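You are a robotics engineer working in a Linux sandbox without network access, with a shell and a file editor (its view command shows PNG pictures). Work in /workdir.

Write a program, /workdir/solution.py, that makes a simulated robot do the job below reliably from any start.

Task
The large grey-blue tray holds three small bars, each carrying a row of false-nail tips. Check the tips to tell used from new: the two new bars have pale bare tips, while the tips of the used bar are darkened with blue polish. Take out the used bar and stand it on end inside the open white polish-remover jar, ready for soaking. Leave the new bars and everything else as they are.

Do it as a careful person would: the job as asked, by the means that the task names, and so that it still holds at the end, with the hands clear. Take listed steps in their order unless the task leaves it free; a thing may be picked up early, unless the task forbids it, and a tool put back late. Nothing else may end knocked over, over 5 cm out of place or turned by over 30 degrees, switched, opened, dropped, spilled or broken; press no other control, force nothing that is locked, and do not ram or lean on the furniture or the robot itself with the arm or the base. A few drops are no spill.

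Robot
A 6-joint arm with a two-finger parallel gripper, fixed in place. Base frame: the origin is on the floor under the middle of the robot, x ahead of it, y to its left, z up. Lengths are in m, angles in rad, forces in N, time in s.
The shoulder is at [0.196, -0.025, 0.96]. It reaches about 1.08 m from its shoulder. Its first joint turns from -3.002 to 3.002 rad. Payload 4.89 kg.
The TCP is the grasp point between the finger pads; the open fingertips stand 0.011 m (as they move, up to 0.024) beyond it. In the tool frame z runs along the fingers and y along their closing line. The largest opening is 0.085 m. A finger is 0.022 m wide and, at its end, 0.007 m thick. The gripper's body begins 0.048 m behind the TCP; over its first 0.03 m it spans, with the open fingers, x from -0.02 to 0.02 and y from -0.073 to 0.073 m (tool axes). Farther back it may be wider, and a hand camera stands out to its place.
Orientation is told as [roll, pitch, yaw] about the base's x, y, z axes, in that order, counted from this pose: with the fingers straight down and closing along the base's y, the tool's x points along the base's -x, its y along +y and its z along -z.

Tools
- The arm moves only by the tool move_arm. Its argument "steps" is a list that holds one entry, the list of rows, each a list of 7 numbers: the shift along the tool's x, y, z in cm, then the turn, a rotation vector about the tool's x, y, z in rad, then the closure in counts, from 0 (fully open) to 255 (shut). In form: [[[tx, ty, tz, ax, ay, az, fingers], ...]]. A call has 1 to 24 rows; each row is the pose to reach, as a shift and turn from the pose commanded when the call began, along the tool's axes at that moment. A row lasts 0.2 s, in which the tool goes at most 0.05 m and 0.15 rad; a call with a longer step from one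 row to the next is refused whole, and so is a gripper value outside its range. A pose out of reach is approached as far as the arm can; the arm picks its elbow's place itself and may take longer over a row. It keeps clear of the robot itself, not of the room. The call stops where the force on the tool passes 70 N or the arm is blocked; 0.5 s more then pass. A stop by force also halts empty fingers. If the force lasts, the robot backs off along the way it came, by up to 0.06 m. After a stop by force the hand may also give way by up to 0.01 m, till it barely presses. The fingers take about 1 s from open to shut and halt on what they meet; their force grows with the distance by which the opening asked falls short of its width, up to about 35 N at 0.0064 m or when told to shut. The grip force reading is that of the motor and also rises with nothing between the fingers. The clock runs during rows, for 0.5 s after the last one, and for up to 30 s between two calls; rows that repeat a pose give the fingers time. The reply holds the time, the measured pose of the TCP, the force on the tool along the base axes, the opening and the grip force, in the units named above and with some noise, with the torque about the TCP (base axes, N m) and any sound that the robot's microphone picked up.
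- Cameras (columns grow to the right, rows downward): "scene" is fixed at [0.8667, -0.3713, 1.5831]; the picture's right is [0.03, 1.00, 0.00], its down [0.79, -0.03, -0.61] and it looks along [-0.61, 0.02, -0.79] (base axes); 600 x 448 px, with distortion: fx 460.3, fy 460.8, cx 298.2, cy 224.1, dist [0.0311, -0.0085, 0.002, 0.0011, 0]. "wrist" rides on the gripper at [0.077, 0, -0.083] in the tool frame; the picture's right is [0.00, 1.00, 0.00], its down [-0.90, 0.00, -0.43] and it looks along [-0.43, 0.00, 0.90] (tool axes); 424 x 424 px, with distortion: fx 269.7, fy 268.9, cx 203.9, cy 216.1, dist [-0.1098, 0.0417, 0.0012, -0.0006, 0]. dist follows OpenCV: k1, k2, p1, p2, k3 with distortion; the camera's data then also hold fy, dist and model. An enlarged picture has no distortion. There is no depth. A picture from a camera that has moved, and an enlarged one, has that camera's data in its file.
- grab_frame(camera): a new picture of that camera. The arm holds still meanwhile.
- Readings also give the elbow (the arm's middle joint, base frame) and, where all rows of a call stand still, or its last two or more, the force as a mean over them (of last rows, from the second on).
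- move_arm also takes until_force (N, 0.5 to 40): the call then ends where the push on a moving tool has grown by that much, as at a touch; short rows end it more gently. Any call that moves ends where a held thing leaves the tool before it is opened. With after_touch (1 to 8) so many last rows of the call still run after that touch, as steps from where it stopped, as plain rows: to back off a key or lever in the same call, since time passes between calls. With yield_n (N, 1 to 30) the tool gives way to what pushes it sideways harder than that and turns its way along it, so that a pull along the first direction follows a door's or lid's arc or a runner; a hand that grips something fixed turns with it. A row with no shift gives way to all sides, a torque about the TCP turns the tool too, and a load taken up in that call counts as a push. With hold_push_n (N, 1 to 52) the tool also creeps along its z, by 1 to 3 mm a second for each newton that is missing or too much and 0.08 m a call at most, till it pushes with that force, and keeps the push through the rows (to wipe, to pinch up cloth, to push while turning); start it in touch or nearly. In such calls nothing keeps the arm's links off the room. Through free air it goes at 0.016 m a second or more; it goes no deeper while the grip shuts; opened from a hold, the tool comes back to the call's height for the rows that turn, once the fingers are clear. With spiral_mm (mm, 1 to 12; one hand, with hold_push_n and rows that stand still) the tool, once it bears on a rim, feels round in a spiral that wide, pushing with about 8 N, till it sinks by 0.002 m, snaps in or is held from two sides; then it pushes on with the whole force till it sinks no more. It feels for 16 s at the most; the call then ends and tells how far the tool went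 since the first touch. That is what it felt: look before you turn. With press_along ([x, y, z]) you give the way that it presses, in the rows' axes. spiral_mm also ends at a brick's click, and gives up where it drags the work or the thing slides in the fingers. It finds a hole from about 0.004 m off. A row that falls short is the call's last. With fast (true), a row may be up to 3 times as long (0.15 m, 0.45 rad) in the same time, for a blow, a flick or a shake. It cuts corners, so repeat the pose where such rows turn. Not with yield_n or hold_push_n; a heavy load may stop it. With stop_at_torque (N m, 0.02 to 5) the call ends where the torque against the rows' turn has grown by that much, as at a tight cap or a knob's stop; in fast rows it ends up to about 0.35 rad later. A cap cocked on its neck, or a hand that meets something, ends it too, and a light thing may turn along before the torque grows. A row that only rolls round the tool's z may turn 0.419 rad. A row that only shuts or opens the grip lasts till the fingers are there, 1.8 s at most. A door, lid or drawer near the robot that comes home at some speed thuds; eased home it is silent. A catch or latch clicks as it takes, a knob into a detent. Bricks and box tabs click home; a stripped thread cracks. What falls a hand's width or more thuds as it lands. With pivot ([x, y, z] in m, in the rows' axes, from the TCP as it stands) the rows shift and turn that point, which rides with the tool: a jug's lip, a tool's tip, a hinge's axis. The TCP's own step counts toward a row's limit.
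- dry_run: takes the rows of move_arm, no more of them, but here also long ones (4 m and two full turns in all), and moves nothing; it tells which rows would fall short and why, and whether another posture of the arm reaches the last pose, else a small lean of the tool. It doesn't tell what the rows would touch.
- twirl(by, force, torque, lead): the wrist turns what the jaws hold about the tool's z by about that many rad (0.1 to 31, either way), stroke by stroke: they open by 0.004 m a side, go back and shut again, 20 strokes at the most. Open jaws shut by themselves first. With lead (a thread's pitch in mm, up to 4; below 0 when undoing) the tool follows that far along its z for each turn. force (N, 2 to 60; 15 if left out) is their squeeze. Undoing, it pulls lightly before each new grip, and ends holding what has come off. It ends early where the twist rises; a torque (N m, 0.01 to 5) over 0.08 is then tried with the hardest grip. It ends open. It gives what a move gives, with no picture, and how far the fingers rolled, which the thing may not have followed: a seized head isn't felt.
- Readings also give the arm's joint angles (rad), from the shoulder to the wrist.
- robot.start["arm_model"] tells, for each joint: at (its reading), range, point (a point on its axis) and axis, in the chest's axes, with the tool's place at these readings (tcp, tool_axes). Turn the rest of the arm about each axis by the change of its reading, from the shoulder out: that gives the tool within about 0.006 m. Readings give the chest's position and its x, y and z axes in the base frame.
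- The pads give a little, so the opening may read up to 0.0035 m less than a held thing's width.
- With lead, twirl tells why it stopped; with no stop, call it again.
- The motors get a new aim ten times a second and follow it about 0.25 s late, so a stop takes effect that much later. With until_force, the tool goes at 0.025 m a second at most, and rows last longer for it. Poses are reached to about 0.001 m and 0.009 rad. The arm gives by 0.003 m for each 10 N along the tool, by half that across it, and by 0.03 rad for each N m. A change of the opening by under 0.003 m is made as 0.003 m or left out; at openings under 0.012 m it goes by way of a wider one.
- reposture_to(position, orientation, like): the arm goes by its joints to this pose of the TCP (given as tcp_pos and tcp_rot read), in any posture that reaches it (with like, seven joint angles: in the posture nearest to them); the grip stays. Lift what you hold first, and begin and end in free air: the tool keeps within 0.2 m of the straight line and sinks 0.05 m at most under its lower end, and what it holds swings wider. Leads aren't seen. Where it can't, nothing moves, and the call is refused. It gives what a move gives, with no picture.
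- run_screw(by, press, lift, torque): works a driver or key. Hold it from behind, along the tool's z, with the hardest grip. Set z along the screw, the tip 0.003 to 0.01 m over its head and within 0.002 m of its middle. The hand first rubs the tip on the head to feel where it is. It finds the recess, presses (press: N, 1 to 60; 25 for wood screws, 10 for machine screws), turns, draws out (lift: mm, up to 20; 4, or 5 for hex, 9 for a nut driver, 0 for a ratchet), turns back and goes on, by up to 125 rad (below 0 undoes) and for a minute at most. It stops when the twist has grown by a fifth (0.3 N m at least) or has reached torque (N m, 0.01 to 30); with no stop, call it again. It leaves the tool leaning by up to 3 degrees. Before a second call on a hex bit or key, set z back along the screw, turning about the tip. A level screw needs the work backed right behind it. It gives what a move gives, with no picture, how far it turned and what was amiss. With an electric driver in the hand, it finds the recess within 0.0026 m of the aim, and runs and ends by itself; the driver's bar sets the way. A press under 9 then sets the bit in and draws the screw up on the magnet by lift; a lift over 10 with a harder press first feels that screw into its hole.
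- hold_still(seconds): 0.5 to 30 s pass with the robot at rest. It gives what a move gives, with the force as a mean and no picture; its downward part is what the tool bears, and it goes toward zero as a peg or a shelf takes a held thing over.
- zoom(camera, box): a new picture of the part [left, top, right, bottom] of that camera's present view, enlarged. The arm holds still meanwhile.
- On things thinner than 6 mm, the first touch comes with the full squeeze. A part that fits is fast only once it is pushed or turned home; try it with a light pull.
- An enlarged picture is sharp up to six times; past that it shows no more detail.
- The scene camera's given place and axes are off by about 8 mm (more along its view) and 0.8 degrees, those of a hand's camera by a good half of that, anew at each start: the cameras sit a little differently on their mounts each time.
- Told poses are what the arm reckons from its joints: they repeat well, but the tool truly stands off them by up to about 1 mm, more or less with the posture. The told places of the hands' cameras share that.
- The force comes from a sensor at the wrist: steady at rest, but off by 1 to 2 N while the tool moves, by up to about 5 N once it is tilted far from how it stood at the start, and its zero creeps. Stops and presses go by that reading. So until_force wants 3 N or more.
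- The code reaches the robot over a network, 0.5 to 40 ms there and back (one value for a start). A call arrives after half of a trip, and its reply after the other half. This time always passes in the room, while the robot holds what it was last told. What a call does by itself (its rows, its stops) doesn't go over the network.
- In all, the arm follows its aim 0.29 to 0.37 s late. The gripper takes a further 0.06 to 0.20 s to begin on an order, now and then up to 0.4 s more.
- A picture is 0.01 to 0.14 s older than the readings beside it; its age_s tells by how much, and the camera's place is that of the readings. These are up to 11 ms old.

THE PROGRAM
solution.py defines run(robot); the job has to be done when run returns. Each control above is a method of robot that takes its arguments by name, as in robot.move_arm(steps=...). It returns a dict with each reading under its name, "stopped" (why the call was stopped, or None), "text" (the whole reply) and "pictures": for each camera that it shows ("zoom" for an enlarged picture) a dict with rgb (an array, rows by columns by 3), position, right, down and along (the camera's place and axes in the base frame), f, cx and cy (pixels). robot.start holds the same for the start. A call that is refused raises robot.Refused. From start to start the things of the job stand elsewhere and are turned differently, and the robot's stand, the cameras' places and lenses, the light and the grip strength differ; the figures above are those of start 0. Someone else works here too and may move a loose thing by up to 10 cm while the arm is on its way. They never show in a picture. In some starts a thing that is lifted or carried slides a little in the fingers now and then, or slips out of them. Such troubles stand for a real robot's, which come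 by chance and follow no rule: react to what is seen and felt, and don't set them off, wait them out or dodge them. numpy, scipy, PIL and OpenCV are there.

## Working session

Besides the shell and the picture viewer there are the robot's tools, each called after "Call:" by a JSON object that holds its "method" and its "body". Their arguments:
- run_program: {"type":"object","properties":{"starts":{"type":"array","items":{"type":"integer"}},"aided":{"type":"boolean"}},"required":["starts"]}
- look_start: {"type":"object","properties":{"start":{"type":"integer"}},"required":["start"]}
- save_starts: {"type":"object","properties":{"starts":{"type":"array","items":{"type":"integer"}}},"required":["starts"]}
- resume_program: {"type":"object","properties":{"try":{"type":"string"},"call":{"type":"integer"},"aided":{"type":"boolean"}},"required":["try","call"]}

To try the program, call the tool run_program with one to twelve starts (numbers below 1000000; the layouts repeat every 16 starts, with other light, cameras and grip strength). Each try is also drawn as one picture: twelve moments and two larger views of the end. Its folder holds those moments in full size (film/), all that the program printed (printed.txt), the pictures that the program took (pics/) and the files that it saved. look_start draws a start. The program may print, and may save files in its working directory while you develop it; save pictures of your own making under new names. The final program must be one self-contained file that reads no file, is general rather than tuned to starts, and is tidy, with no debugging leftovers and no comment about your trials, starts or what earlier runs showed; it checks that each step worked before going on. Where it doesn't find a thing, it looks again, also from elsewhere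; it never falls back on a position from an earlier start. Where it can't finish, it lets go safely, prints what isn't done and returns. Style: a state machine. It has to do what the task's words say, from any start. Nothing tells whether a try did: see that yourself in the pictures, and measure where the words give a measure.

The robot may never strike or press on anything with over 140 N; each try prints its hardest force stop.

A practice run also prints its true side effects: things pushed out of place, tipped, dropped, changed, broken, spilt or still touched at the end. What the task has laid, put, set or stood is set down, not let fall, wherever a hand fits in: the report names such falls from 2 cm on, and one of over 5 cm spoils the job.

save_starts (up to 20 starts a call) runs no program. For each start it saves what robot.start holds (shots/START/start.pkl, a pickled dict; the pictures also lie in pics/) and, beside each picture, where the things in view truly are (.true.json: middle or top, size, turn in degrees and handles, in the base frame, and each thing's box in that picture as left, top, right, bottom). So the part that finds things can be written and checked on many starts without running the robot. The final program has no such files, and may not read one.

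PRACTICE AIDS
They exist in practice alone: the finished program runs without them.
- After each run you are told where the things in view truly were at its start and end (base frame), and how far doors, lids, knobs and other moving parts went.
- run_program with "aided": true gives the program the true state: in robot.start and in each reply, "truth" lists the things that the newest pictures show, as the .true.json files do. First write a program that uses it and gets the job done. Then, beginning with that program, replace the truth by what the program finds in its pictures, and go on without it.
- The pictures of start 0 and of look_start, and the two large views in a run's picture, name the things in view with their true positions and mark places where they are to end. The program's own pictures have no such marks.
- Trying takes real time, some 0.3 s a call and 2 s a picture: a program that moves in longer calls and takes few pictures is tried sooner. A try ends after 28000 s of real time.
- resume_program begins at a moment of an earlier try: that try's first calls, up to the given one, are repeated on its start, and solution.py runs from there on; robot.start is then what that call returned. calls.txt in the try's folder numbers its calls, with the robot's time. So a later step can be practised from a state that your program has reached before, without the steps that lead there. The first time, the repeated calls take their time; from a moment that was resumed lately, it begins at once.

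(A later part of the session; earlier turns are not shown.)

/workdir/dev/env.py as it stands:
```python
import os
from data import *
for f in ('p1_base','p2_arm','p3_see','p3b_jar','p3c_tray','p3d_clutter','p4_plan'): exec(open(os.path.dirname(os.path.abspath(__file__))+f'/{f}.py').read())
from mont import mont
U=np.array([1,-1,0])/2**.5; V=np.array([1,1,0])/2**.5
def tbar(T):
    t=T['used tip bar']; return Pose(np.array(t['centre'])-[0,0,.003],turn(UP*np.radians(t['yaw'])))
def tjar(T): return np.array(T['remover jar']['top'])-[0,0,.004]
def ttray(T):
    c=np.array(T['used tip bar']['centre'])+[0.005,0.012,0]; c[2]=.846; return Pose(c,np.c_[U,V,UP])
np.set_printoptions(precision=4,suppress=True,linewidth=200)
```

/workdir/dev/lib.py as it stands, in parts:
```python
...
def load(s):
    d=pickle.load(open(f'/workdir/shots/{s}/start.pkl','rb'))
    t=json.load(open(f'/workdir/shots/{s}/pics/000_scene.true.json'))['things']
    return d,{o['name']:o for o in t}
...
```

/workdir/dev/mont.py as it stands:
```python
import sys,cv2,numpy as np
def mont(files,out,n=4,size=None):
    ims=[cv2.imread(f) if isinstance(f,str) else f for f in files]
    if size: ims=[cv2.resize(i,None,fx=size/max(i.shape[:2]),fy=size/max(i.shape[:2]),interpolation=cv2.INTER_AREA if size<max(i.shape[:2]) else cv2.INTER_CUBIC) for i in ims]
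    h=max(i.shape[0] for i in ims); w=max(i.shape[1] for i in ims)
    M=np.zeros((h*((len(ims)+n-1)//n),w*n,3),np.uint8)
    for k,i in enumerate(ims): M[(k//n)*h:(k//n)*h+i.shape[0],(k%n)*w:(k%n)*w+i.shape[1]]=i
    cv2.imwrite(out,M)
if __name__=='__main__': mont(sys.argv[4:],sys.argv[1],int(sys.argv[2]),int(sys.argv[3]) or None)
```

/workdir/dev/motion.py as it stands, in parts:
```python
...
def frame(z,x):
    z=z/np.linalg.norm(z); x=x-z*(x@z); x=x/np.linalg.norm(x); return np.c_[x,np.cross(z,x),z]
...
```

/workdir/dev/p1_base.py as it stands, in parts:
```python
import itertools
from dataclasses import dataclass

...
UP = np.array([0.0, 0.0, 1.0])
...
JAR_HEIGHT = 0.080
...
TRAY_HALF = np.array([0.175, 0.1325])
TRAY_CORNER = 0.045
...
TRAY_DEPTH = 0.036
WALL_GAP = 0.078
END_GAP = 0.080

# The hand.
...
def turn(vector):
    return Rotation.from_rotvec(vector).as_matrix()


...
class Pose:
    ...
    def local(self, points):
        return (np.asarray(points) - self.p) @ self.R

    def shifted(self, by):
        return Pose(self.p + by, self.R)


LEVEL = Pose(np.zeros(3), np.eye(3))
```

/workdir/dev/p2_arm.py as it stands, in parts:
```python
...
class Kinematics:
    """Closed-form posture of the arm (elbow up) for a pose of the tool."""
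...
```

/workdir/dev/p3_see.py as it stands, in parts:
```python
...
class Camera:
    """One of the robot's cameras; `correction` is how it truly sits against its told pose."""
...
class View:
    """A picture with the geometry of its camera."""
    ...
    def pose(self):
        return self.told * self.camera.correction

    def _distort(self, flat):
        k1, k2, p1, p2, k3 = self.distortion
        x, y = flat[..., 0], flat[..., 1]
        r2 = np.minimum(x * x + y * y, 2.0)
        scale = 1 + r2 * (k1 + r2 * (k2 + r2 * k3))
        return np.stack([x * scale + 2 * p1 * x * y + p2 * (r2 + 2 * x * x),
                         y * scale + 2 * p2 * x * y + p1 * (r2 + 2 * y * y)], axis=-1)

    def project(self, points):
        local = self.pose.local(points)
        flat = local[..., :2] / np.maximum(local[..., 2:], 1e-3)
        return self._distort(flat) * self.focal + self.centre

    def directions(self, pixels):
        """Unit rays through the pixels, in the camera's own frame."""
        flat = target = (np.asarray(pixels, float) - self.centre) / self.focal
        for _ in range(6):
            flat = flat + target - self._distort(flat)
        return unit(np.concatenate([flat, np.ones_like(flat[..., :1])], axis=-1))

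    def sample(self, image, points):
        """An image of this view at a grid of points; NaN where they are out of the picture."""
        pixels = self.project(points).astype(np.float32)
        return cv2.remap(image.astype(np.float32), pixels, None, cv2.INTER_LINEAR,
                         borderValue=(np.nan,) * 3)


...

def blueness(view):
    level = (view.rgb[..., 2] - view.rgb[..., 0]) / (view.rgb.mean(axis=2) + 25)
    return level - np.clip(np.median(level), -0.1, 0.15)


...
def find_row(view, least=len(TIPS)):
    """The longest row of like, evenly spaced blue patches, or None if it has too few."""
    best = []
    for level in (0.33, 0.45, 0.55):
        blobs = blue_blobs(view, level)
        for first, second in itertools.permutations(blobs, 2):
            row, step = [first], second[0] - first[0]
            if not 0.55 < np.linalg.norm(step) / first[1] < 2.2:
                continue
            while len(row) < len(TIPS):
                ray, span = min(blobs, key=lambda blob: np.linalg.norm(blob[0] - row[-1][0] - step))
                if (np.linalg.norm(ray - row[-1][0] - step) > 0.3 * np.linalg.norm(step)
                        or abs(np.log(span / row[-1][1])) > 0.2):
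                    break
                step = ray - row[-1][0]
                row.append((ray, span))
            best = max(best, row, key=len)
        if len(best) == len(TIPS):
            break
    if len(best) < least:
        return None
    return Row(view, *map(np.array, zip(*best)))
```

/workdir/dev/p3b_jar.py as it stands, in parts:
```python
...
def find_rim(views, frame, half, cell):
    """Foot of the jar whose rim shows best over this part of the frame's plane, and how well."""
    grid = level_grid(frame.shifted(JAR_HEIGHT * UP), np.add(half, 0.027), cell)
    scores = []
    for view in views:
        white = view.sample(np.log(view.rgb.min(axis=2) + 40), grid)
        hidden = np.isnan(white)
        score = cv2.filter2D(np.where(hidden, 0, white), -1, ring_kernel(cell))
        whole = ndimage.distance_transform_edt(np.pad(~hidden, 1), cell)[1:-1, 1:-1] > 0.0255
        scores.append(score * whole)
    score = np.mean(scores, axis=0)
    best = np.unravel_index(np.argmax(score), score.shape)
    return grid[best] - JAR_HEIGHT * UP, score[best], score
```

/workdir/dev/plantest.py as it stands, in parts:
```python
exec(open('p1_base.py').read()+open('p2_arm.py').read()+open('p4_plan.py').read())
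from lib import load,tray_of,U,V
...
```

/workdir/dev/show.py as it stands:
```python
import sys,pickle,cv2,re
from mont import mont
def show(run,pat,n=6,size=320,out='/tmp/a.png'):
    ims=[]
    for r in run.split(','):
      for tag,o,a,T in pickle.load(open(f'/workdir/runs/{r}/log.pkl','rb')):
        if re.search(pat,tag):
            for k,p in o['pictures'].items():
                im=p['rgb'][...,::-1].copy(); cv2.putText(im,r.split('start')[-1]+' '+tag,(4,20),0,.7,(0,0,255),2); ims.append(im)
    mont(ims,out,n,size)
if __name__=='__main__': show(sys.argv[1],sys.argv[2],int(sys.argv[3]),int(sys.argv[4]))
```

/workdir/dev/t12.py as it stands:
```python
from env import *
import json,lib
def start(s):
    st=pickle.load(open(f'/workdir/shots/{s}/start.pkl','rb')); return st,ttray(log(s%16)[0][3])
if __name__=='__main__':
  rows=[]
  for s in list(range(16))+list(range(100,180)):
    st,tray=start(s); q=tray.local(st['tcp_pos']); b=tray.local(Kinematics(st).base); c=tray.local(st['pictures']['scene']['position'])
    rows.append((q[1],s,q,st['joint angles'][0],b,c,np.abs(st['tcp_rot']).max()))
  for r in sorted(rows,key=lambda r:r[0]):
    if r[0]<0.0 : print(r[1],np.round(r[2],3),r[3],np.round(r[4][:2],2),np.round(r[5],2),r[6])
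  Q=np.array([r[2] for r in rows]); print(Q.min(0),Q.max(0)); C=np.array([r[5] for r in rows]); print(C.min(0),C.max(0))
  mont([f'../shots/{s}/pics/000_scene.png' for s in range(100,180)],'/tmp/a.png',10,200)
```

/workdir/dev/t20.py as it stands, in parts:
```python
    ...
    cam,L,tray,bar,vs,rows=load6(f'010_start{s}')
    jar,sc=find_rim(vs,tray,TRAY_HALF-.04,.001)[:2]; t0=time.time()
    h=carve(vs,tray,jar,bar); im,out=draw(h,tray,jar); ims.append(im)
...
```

View /tmp/a.png

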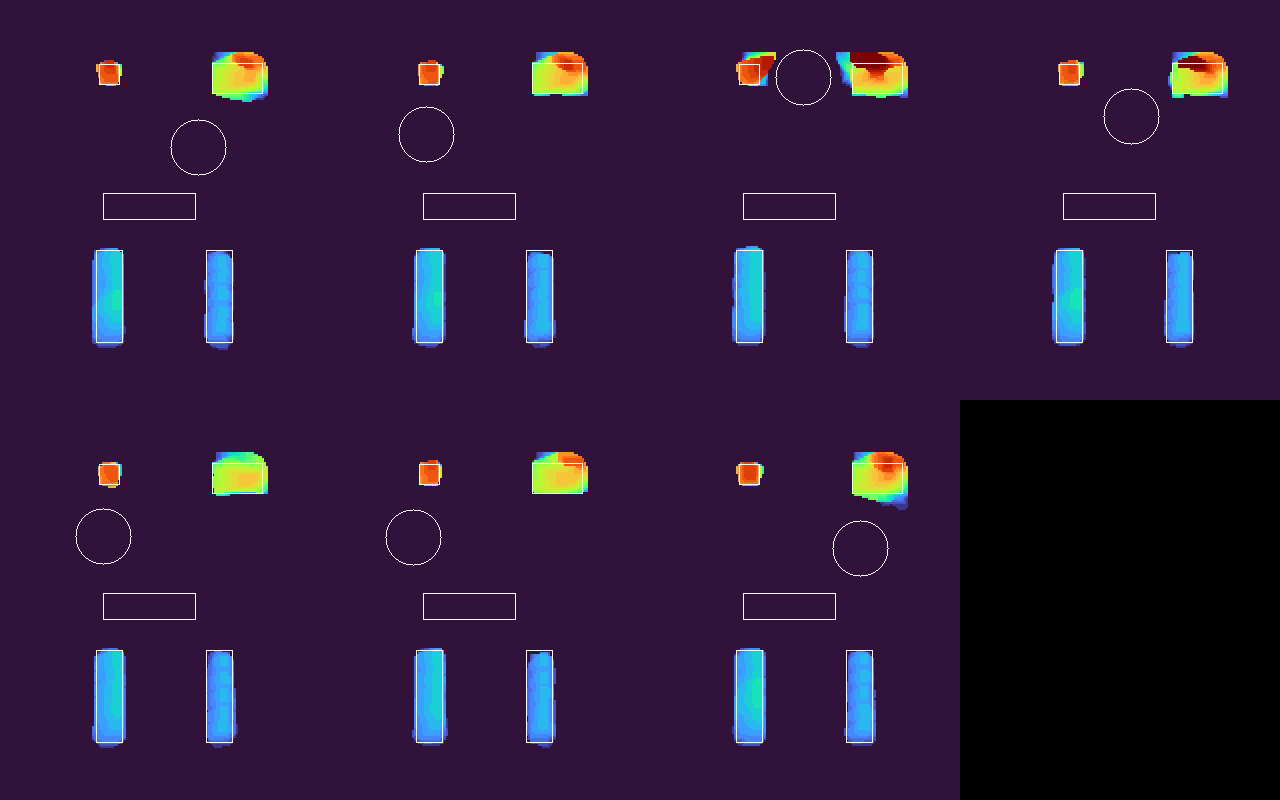

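```bash
cd /workdir/dev; cat > p3c_tray.py <<'EOF'
# ---------------------------------------------------------------- the tray

def tray_inset(x, y):
    """How far inside the tray's outline a point of the tray's frame lies."""
    return TRAY_CORNER - box_distance(np.abs(x) - TRAY_HALF[0] + TRAY_CORNER,
                                      np.abs(y) - TRAY_HALF[1] + TRAY_CORNER)


@functools.lru_cache
def outline_template(angle, cell):
    """The inward normals along the outline of a tray that is turned by this angle."""
    half = np.hypot(*TRAY_HALF)
    x, y, _ = np.moveaxis(level_grid(level_pose(np.zeros(3), -angle), (half, half), cell), 2, 0)
    normals = np.array(np.gradient(np.tanh(tray_inset(x, y) / (1.5 * cell))), np.float32)
    return normals / np.hypot(*normals).sum()


def fit_tray(views, guess, reach, angles, cell):
    """How well the tray shows within this reach and these turns of the guess, and its frame."""
    half = np.hypot(*TRAY_HALF)
    grid = level_grid(guess.shifted(TRAY_DEPTH * UP), (half + reach,) * 2, cell)
    slopes = np.zeros((2, *grid.shape[:2]), np.float32)
    for view in views:
        middle = view.sample(view.greenness, level_grid(guess, (0.08, 0.08), 0.004))
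        if not np.isnan(middle).all():
            alike = (view.sample(view.greenness, grid) - np.nanmedian(middle)) / 0.1
            slopes += np.nan_to_num(np.gradient(np.clip(alike, -1, 0.5))) / len(views)
    fits = []
    for angle in angles:
        score = sum(cv2.matchTemplate(slope, normals, cv2.TM_CCORR)
                    for slope, normals in zip(slopes, outline_template(angle, cell)))
        index = np.unravel_index(np.argmax(score), score.shape)
        shift = (index - (np.array(score.shape) - 1) / 2) * cell
        fits.append((score[index], guess * level_pose(np.r_[shift, 0], angle)))
    return best(fits)


def find_tray(view):
    """How well a tray shows round any patch of polish in the view, and its frame."""
    eye, fits = view.pose.p, [(0.0, None)]
    for box in spot_polish(view)[:5]:
        ray = view.pose.R @ view.directions(box.mean(axis=0))
        _, tray = best(fit_tray([view], level_pose(eye + distance * ray, 0.0), 0.14,
                                np.radians(np.arange(0, 180, 6)), 0.008)
                       for distance in np.geomspace(0.25, 1.3, 26))
        fits += [fit_tray([view], tray.shifted(share * (tray.p + TRAY_DEPTH * UP - eye)), 0.02,
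                          np.radians(np.arange(-6, 7, 1.0)), 0.004)
                 for share in np.linspace(-0.08, 0.08, 17)]
    return best(fits)


def facing_room(view, tray):
    """The tray's frame, turned so that its y axis points away from the pale wall beside it."""
    wall = level_grid(Pose(np.array([0, -WALL_FACE, 0.12]), turn([np.pi / 2, 0, 0])), (0.2, 0.1), 0.01)

    def paleness(frame):
        seen = view.sample(view.rgb.min(axis=2), frame(wall))
        seen = seen[~np.isnan(seen)]
        return np.mean(seen) if frame.local(view.pose.p)[1] > -WALL_FACE and len(seen) > 20 else 0

    return max([tray, tray * level_pose(np.zeros(3), np.pi)], key=paleness)
EOF
python3 - <<'EOF'
import re
s=open('p1_base.py').read()
s=s.replace("import itertools\n","import functools\nimport itertools\n")
s=s.replace("""WALL_GAP = 0.078
END_GAP = 0.080
""","""WALL_FACE = 0.2105
WALL_THICKNESS = 0.100
WALL_END = 0.305
END_GAP = 0.080
""")
s=s.replace("""LEVEL = Pose(np.zeros(3), np.eye(3))
""",'''def level_pose(place, angle):
    return Pose(np.asarray(place, float), turn(angle * UP))


def level_grid(frame, half, cell):
    """A grid of points in the frame's xy plane, centred on its origin."""
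    xs, ys = (np.arange(-round(h / cell), round(h / cell) + 1) * cell for h in half)
    x, y = np.meshgrid(xs, ys, indexing="ij")
    return frame(np.stack([x, y, np.zeros_like(x)], axis=-1))


def box_distance(dx, dy):
    """Signed distance from a rectangle, given how far a point lies beyond each pair of sides."""
    return np.hypot(np.maximum(dx, 0), np.maximum(dy, 0)) + np.minimum(np.maximum(dx, dy), 0)


def best(scored):
    """Of tuples that begin with a score, the first with the highest."""
    return max(scored, key=lambda entry: entry[0])


LEVEL = Pose(np.zeros(3), np.eye(3))
''')
open('p1_base.py','w').write(s)
s=open('p3_see.py').read()
s=s.replace('''    def _distort(self, flat):''','''    @functools.cached_property
    def blueness(self):
        level = (self.rgb[..., 2] - self.rgb[..., 0]) / (self.rgb.mean(axis=2) + 25)
        return level - np.clip(np.median(level), -0.1, 0.15)

    @functools.cached_property
    def greenness(self):
        return (self.rgb[..., 1] - self.rgb[..., 0]) / (self.rgb.mean(axis=2) + 25)

    def _distort(self, flat):''')
s=s.replace('''def blueness(view):
    level = (view.rgb[..., 2] - view.rgb[..., 0]) / (view.rgb.mean(axis=2) + 25)
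    return level - np.clip(np.median(level), -0.1, 0.15)
''','''def spot_polish(view):
    """Pixel boxes round the polish-blue patches that lie on something black, the likeliest first."""
    brightness = view.rgb.mean(axis=2)
    polish = ((view.blueness > 0.3) & (view.greenness > 0.22)).astype(np.uint8)
    polish = cv2.morphologyEx(polish, cv2.MORPH_OPEN, np.ones((2, 2))) > 0
    labels, _ = ndimage.label(ndimage.maximum_filter(polish, 5) | ndimage.grey_closing(polish, 15))
    spots = []
    for label, (rows, columns) in enumerate(ndimage.find_objects(labels), 1):
        patch = labels == label
        blue, beside = brightness[patch & polish], brightness[patch & ~polish]
        if 12 <= len(blue) < 3 * len(beside):
            black = np.mean(beside < 0.7 * np.median(blue))
            box = np.array([[columns.start, rows.start], [columns.stop, rows.stop]])
            margin = 8 + 0.15 * np.ptp(box, axis=0).max()
            spots.append((black * min(len(blue), 100), box + [[-margin], [margin]]))
    return [box for score, box in sorted(spots, key=lambda spot: -spot[0]) if score > 0]
''').replace('blueness(view)','view.blueness')
s=s.replace("best = []","longest = []").replace("best = max(best, row, key=len)","longest = max(longest, row, key=len)").replace("len(best)","len(longest)").replace("zip(*best)","zip(*longest)")
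open('p3_see.py','w').write(s)
s=open('p3b_jar.py').read()
s=re.sub(r'def level_grid.*?\n\n\n','',s,count=1,flags=re.S)
s=s.replace("    best = np.unravel","    index = np.unravel").replace("return grid[best] - JAR_HEIGHT * UP, score[best], score","return score[index], grid[index] - JAR_HEIGHT * UP").replace('"""Foot of the jar whose rim shows best over this part of the frame\'s plane, and how well."""','"""How well the jar\'s rim shows over this part of the frame\'s plane, and the jar\'s foot."""')
open('p3b_jar.py','w').write(s)
s=open('p4_plan.py').read()
s=re.sub(r'def tray_inset.*?\n\n\n','',s,count=1,flags=re.S)
open('p4_plan.py','w').write(s)
EOF
sed -i 's/jar,sc=find_rim(vs,tray,TRAY_HALF-.04,.001)\[:2\]/sc,jar=find_rim(vs,tray,TRAY_HALF-.04,.001)/' t20.py
nproc
cat > t21.py <<'EOF'
import os; os.environ['OMP_NUM_THREADS']='1'
from t12 import *
import time
cv2.setNumThreads(1)
def one(s):
    st,tray=start(s); t0=time.time()
    v=View(st['pictures']['scene'],Camera(None,'s'))
    score,T=find_tray(v)
    if T is None: return s,0,np.full(3,999.),0,0,None
    T=facing_room(v,T)
    err=tray.local(T.p)*1e3; ang=np.degrees(np.arctan2((tray.R.T@T.R)[1,0],(tray.R.T@T.R)[0,0]))
    return s,score,err,ang,time.time()-t0,(T.p,T.R)
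if __name__=='__main__':
    from multiprocessing import Pool
    R=Pool(4).map(one,list(range(16))+list(range(100,180)))
    for s,score,err,ang,t,_ in R:
        if score<.11 or np.abs(err).max()>25 or abs(ang)>3: print(s,'%.3f'%score,np.round(err),round(ang),'%.1f'%t)
    E=np.array([r[2] for r in R]); print(np.median(E,0),1.48*np.median(np.abs(E-np.median(E,0)),0),np.std([r[3] for r in R]),np.percentile([r[1] for r in R],[0,5,50]),np.mean([r[4] for r in R]))
    pickle.dump({r[0]:r[5] for r in R},open('/tmp/scene_trays.pkl','wb'))
EOF
python3 t21.py
python3 - <<'EOF'
from t12 import *
st,tray=start(0); K=Kinematics(st); print(vars(K)); print(np.array(st['arm_model']['point'])); print(np.array(st['arm_model']['axis']))
EOF
```

```text
2
1 0.193 [-238.  -17. -201.] -90 7.5
2 0.159 [-196. -132. -230.] -89 7.5
3 0.179 [-191.  -82. -204.] -90 7.3
5 0.170 [-201. -115. -202.] -90 4.9
8 0.198 [18. 13.  1.] -3 5.1
9 0.169 [-18.  77.  46.] 0 12.4
10 0.182 [-204.  -52. -261.] -89 7.5
12 0.166 [-244.  -70. -199.] -91 12.2
14 0.202 [-241. -142. -186.] -91 6.9
101 0.190 [-243.  -37. -219.] -90 12.1
105 0.140 [-201. -175. -353.] 0 7.4
106 0.167 [-221.  -42. -288.] -92 7.4
108 0.148 [-203.  -58. -233.] -90 12.2
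114 0.188 [ 151. -181. -162.] 91 3.9
115 0.161 [-208.  -15. -267.] -90 9.9
121 0.156 [-257. -212. -232.] -2 5.1
122 0.253 [-15.   3. -39.] 0 11.7
130 0.154 [ 131. -148. -114.] 91 4.7
134 0.161 [ 164. -338. -260.] -1 2.4
140 0.168 [-189.  -38. -235.] -91 7.3
142 0.188 [-183. -138. -237.] -91 4.5
145 0.185 [-5. 28. 21.] -1 7.2
150 0.182 [-212. -145. -193.] -90 11.8
153 0.208 [-243.  -19. -213.] -92 7.2
156 0.171 [-205.  -85. -211.] -89 7.3
162 0.191 [-178.    5. -242.] -90 9.3
163 0.222 [-219.   34. -231.] -92 5.0
166 0.187 [-192.  -32. -256.] -91 1.8
167 0.211 [-217. -123. -164.] -88 3.2
169 0.191 [-224.  -94. -170.] -89 7.5
170 0.195 [-179.  -42. -246.] -90 3.1
172 0.182 [ 4. 21. -1.] -3 4.4
173 0.185 [-163.    9. -221.] -90 2.2
175 0.174 [-187.  -42. -231.] -90 4.6
177 0.153 [-208.  -27. -268.] -90 4.5
178 0.182 [-221.  -27. -260.] -90 3.3
[ -4.367   -5.3713 -11.8761] [15.3397 19.6377 21.595 ] 43.11491427955451 [0.1398 0.1554 0.2163] 5.453999700645606
{'base': array([ 0.06  , -0.0001,  0.96  ]), 'offset': np.float64(0.13395516), 'forearm_offset': np.float64(0.0070198400000000116), 'upper': np.float64(0.42496996271027204), 'fore': np.float64(0.39200298787507876), 'wrist': np.float64(0.09996878), 'hand': np.float64(0.24202336), 'roll_limit': 2.97433}
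[[ 0.06    0.      0.    ]
 [ 0.1957 -0.0253  0.    ]
 [ 0.1957 -0.0253  0.    ]
 [ 0.0933  0.1404  0.3998]
 [ 0.0214 -0.2449  0.4062]
 [ 0.1462 -0.2682  0.4062]
 [ 0.1279 -0.3665  0.3062]]
[[ 0.      0.      1.    ]
 [ 0.983  -0.1836  0.    ]
 [ 0.      0.      0.    ]
 [ 0.983  -0.1836  0.    ]
 [-0.983   0.1836  0.    ]
 [ 0.1836  0.983  -0.0002]
 [-0.0002 -0.0002 -1.    ]]
```

```bash
cd /workdir/dev; cat > t22.py <<'EOF'
from t12 import *
Ts=pickle.load(open('/tmp/scene_trays.pkl','rb')); ims=[]
for s in (1,2,9,105,114,121,122,134):
    st,tray=start(s); v=View(st['pictures']['scene'],Camera(None,'s')); T=Pose(*Ts[s])
    im=st['pictures']['scene']['rgb'][...,::-1].copy(); g=cv2.applyColorMap(np.clip(v.greenness*400+128,0,255).astype(np.uint8),cv2.COLORMAP_TURBO)
    for F,c in((T,(0,0,255)),(tray,(255,255,255))):
        q=v.project(F(np.array([[-1,-1,1],[1,-1,1],[1,1,1],[-1,1,1]])*np.r_[TRAY_HALF,TRAY_DEPTH])).astype(np.int32)
        for i in(im,g): cv2.polylines(i,[q],True,c,1)
    ims+=[im,g]
mont(ims,'/tmp/a.png',4,450)
EOF
python3 t22.py
```

```text
(no output)
```

View /tmp/a.png

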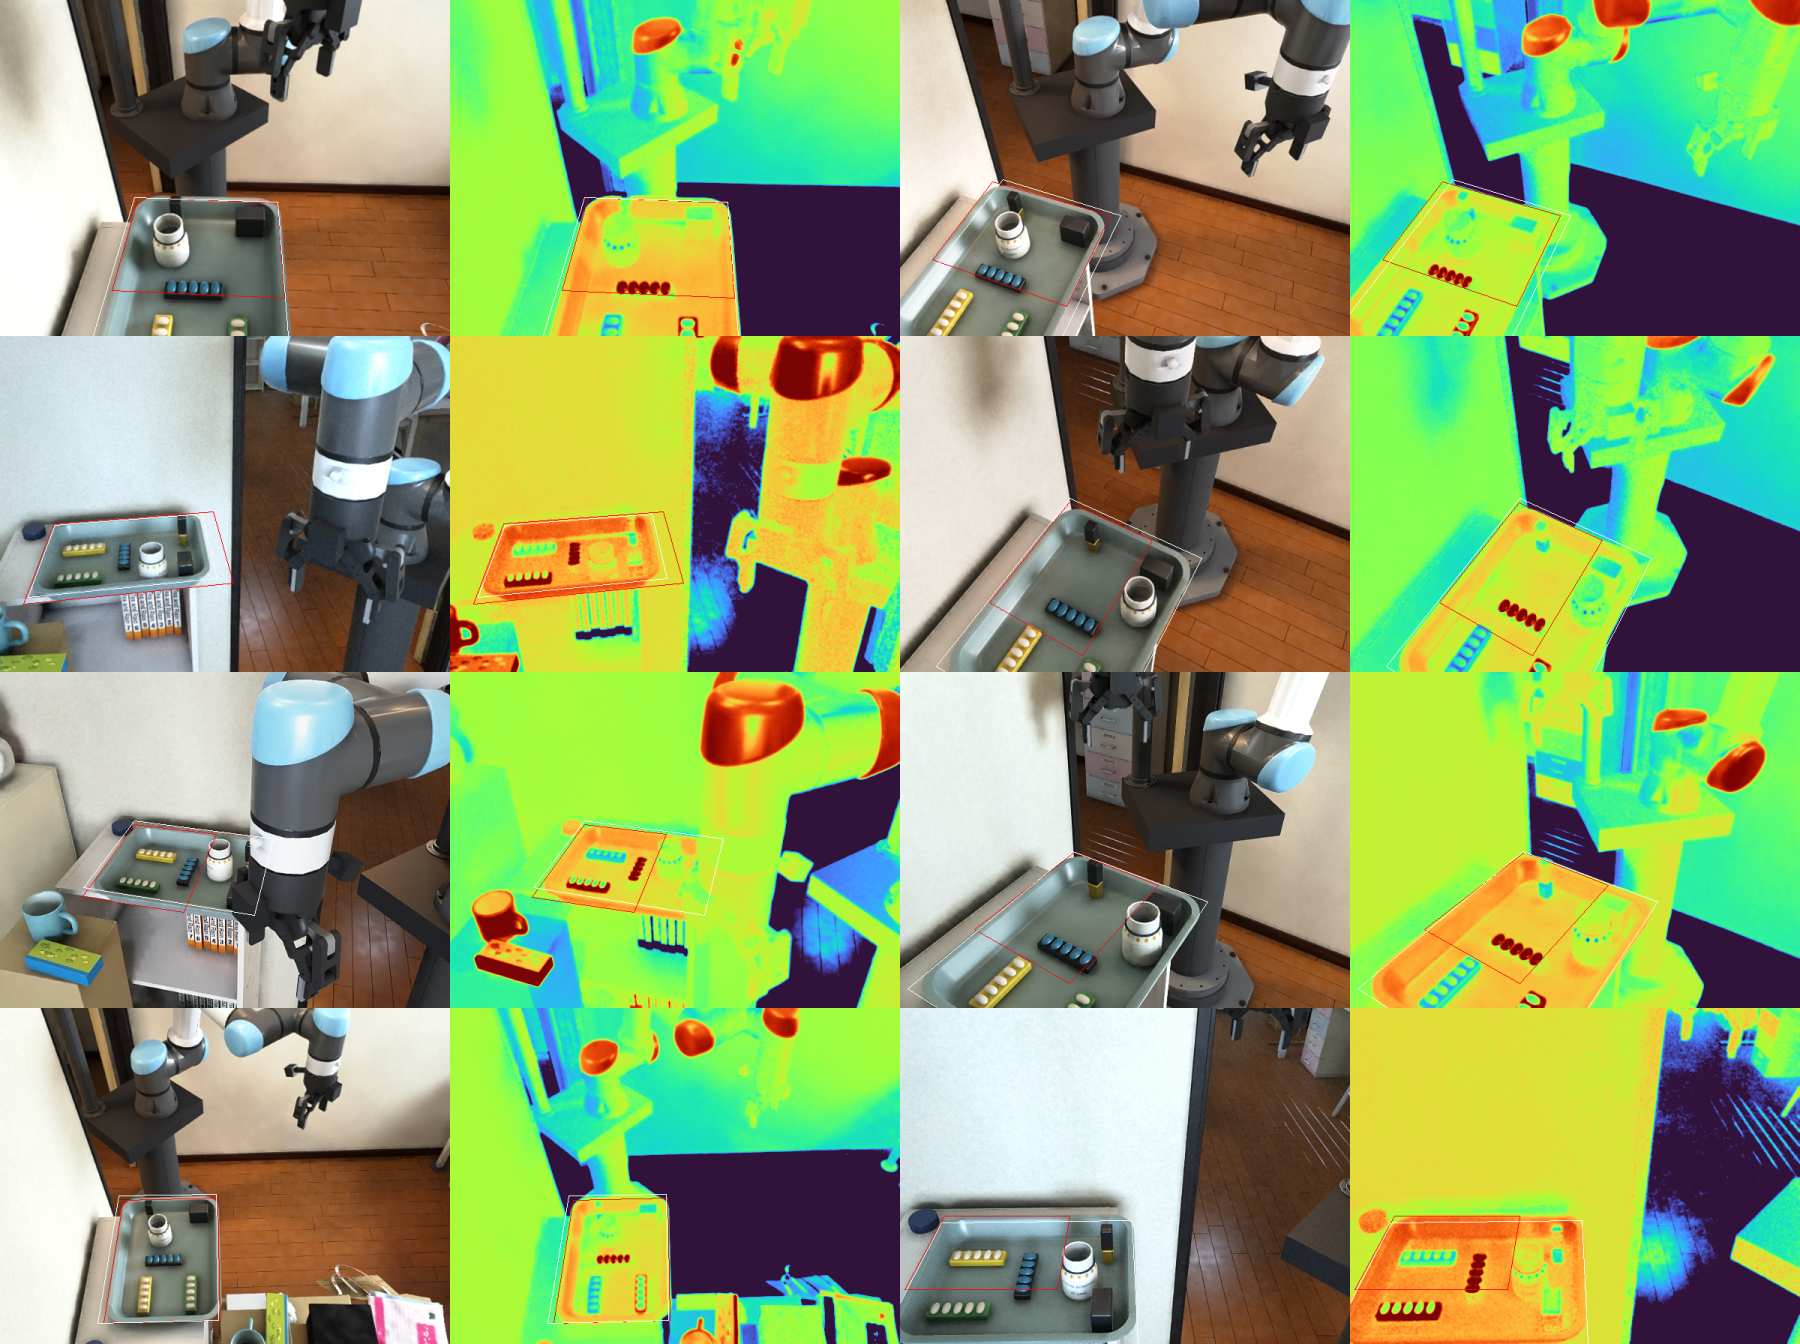

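```bash
cd /workdir/dev; python3 show.py 009_start4,009_start8,006_start7,009_start13 '^(near|hover|in|end|endjar)$' 7 270; grep -h -i -B2 -A1 "lost" ../runs/00[5-9]*/dbg.txt | cut -c1-200 | head -40; grep -l -i "lost\|MOVED" ../runs/*/printed.txt
```

```text
shut open 0.0260 stop None bar [ 0.005 -0.012  0.009] intool [ 0.028 -0.     0.044] 45.0 0 [0.092, 0.026, 0.018] jar [-0.064 -0.023]
lift open 0.0000 stop stopped in row 5: the held thing left the tool; the commanded pose is  bar [ 0.004 -0.008  0.009] intool [0.001 0.    0.074] 42.0 0 [0.092, 0.026, 0.018] jar [-0.064 -0.023]
lost open 0.0853 stop None bar [ 0.004 -0.008  0.009] intool [-0.004 -0.006  0.214] 42.0 0 [0.092, 0.026, 0.018] jar [-0.064 -0.023]
above open 0.0376 stop None bar [ 0.004 -0.008  0.009] intool [-0.031  0.     0.124] 42.0 0 [0.092, 0.026, 0.018] jar [-0.064 -0.023]
--
lift open 0.0261 stop None bar [ 0.004 -0.013  0.049] intool [0.028 0.    0.044] 45.0 0 [0.092, 0.026, 0.018] jar [-0.063 -0.056]
lift2 open 0.0000 stop stopped in row 7: the held thing left the tool; the commanded pose is  bar [0.007 0.004 0.009] intool [-0.07  -0.002  0.149] 58.0 0 [0.092, 0.026, 0.018] jar [-0.063 -0.056]
lost open 0.0853 stop None bar [0.007 0.004 0.009] intool [-0.016 -0.009  0.212] 58.0 0 [0.092, 0.026, 0.018] jar [-0.063 -0.056]
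above open 0.0383 stop None bar [0.007 0.004 0.009] intool [-0.03  -0.001  0.124] 58.0 0 [0.092, 0.026, 0.018] jar [-0.063 -0.056]
../runs/005_start0/printed.txt
../runs/006_start5/printed.txt
../runs/009_start10/printed.txt
../runs/009_start4/printed.txt
../runs/009_start8/printed.txt
```

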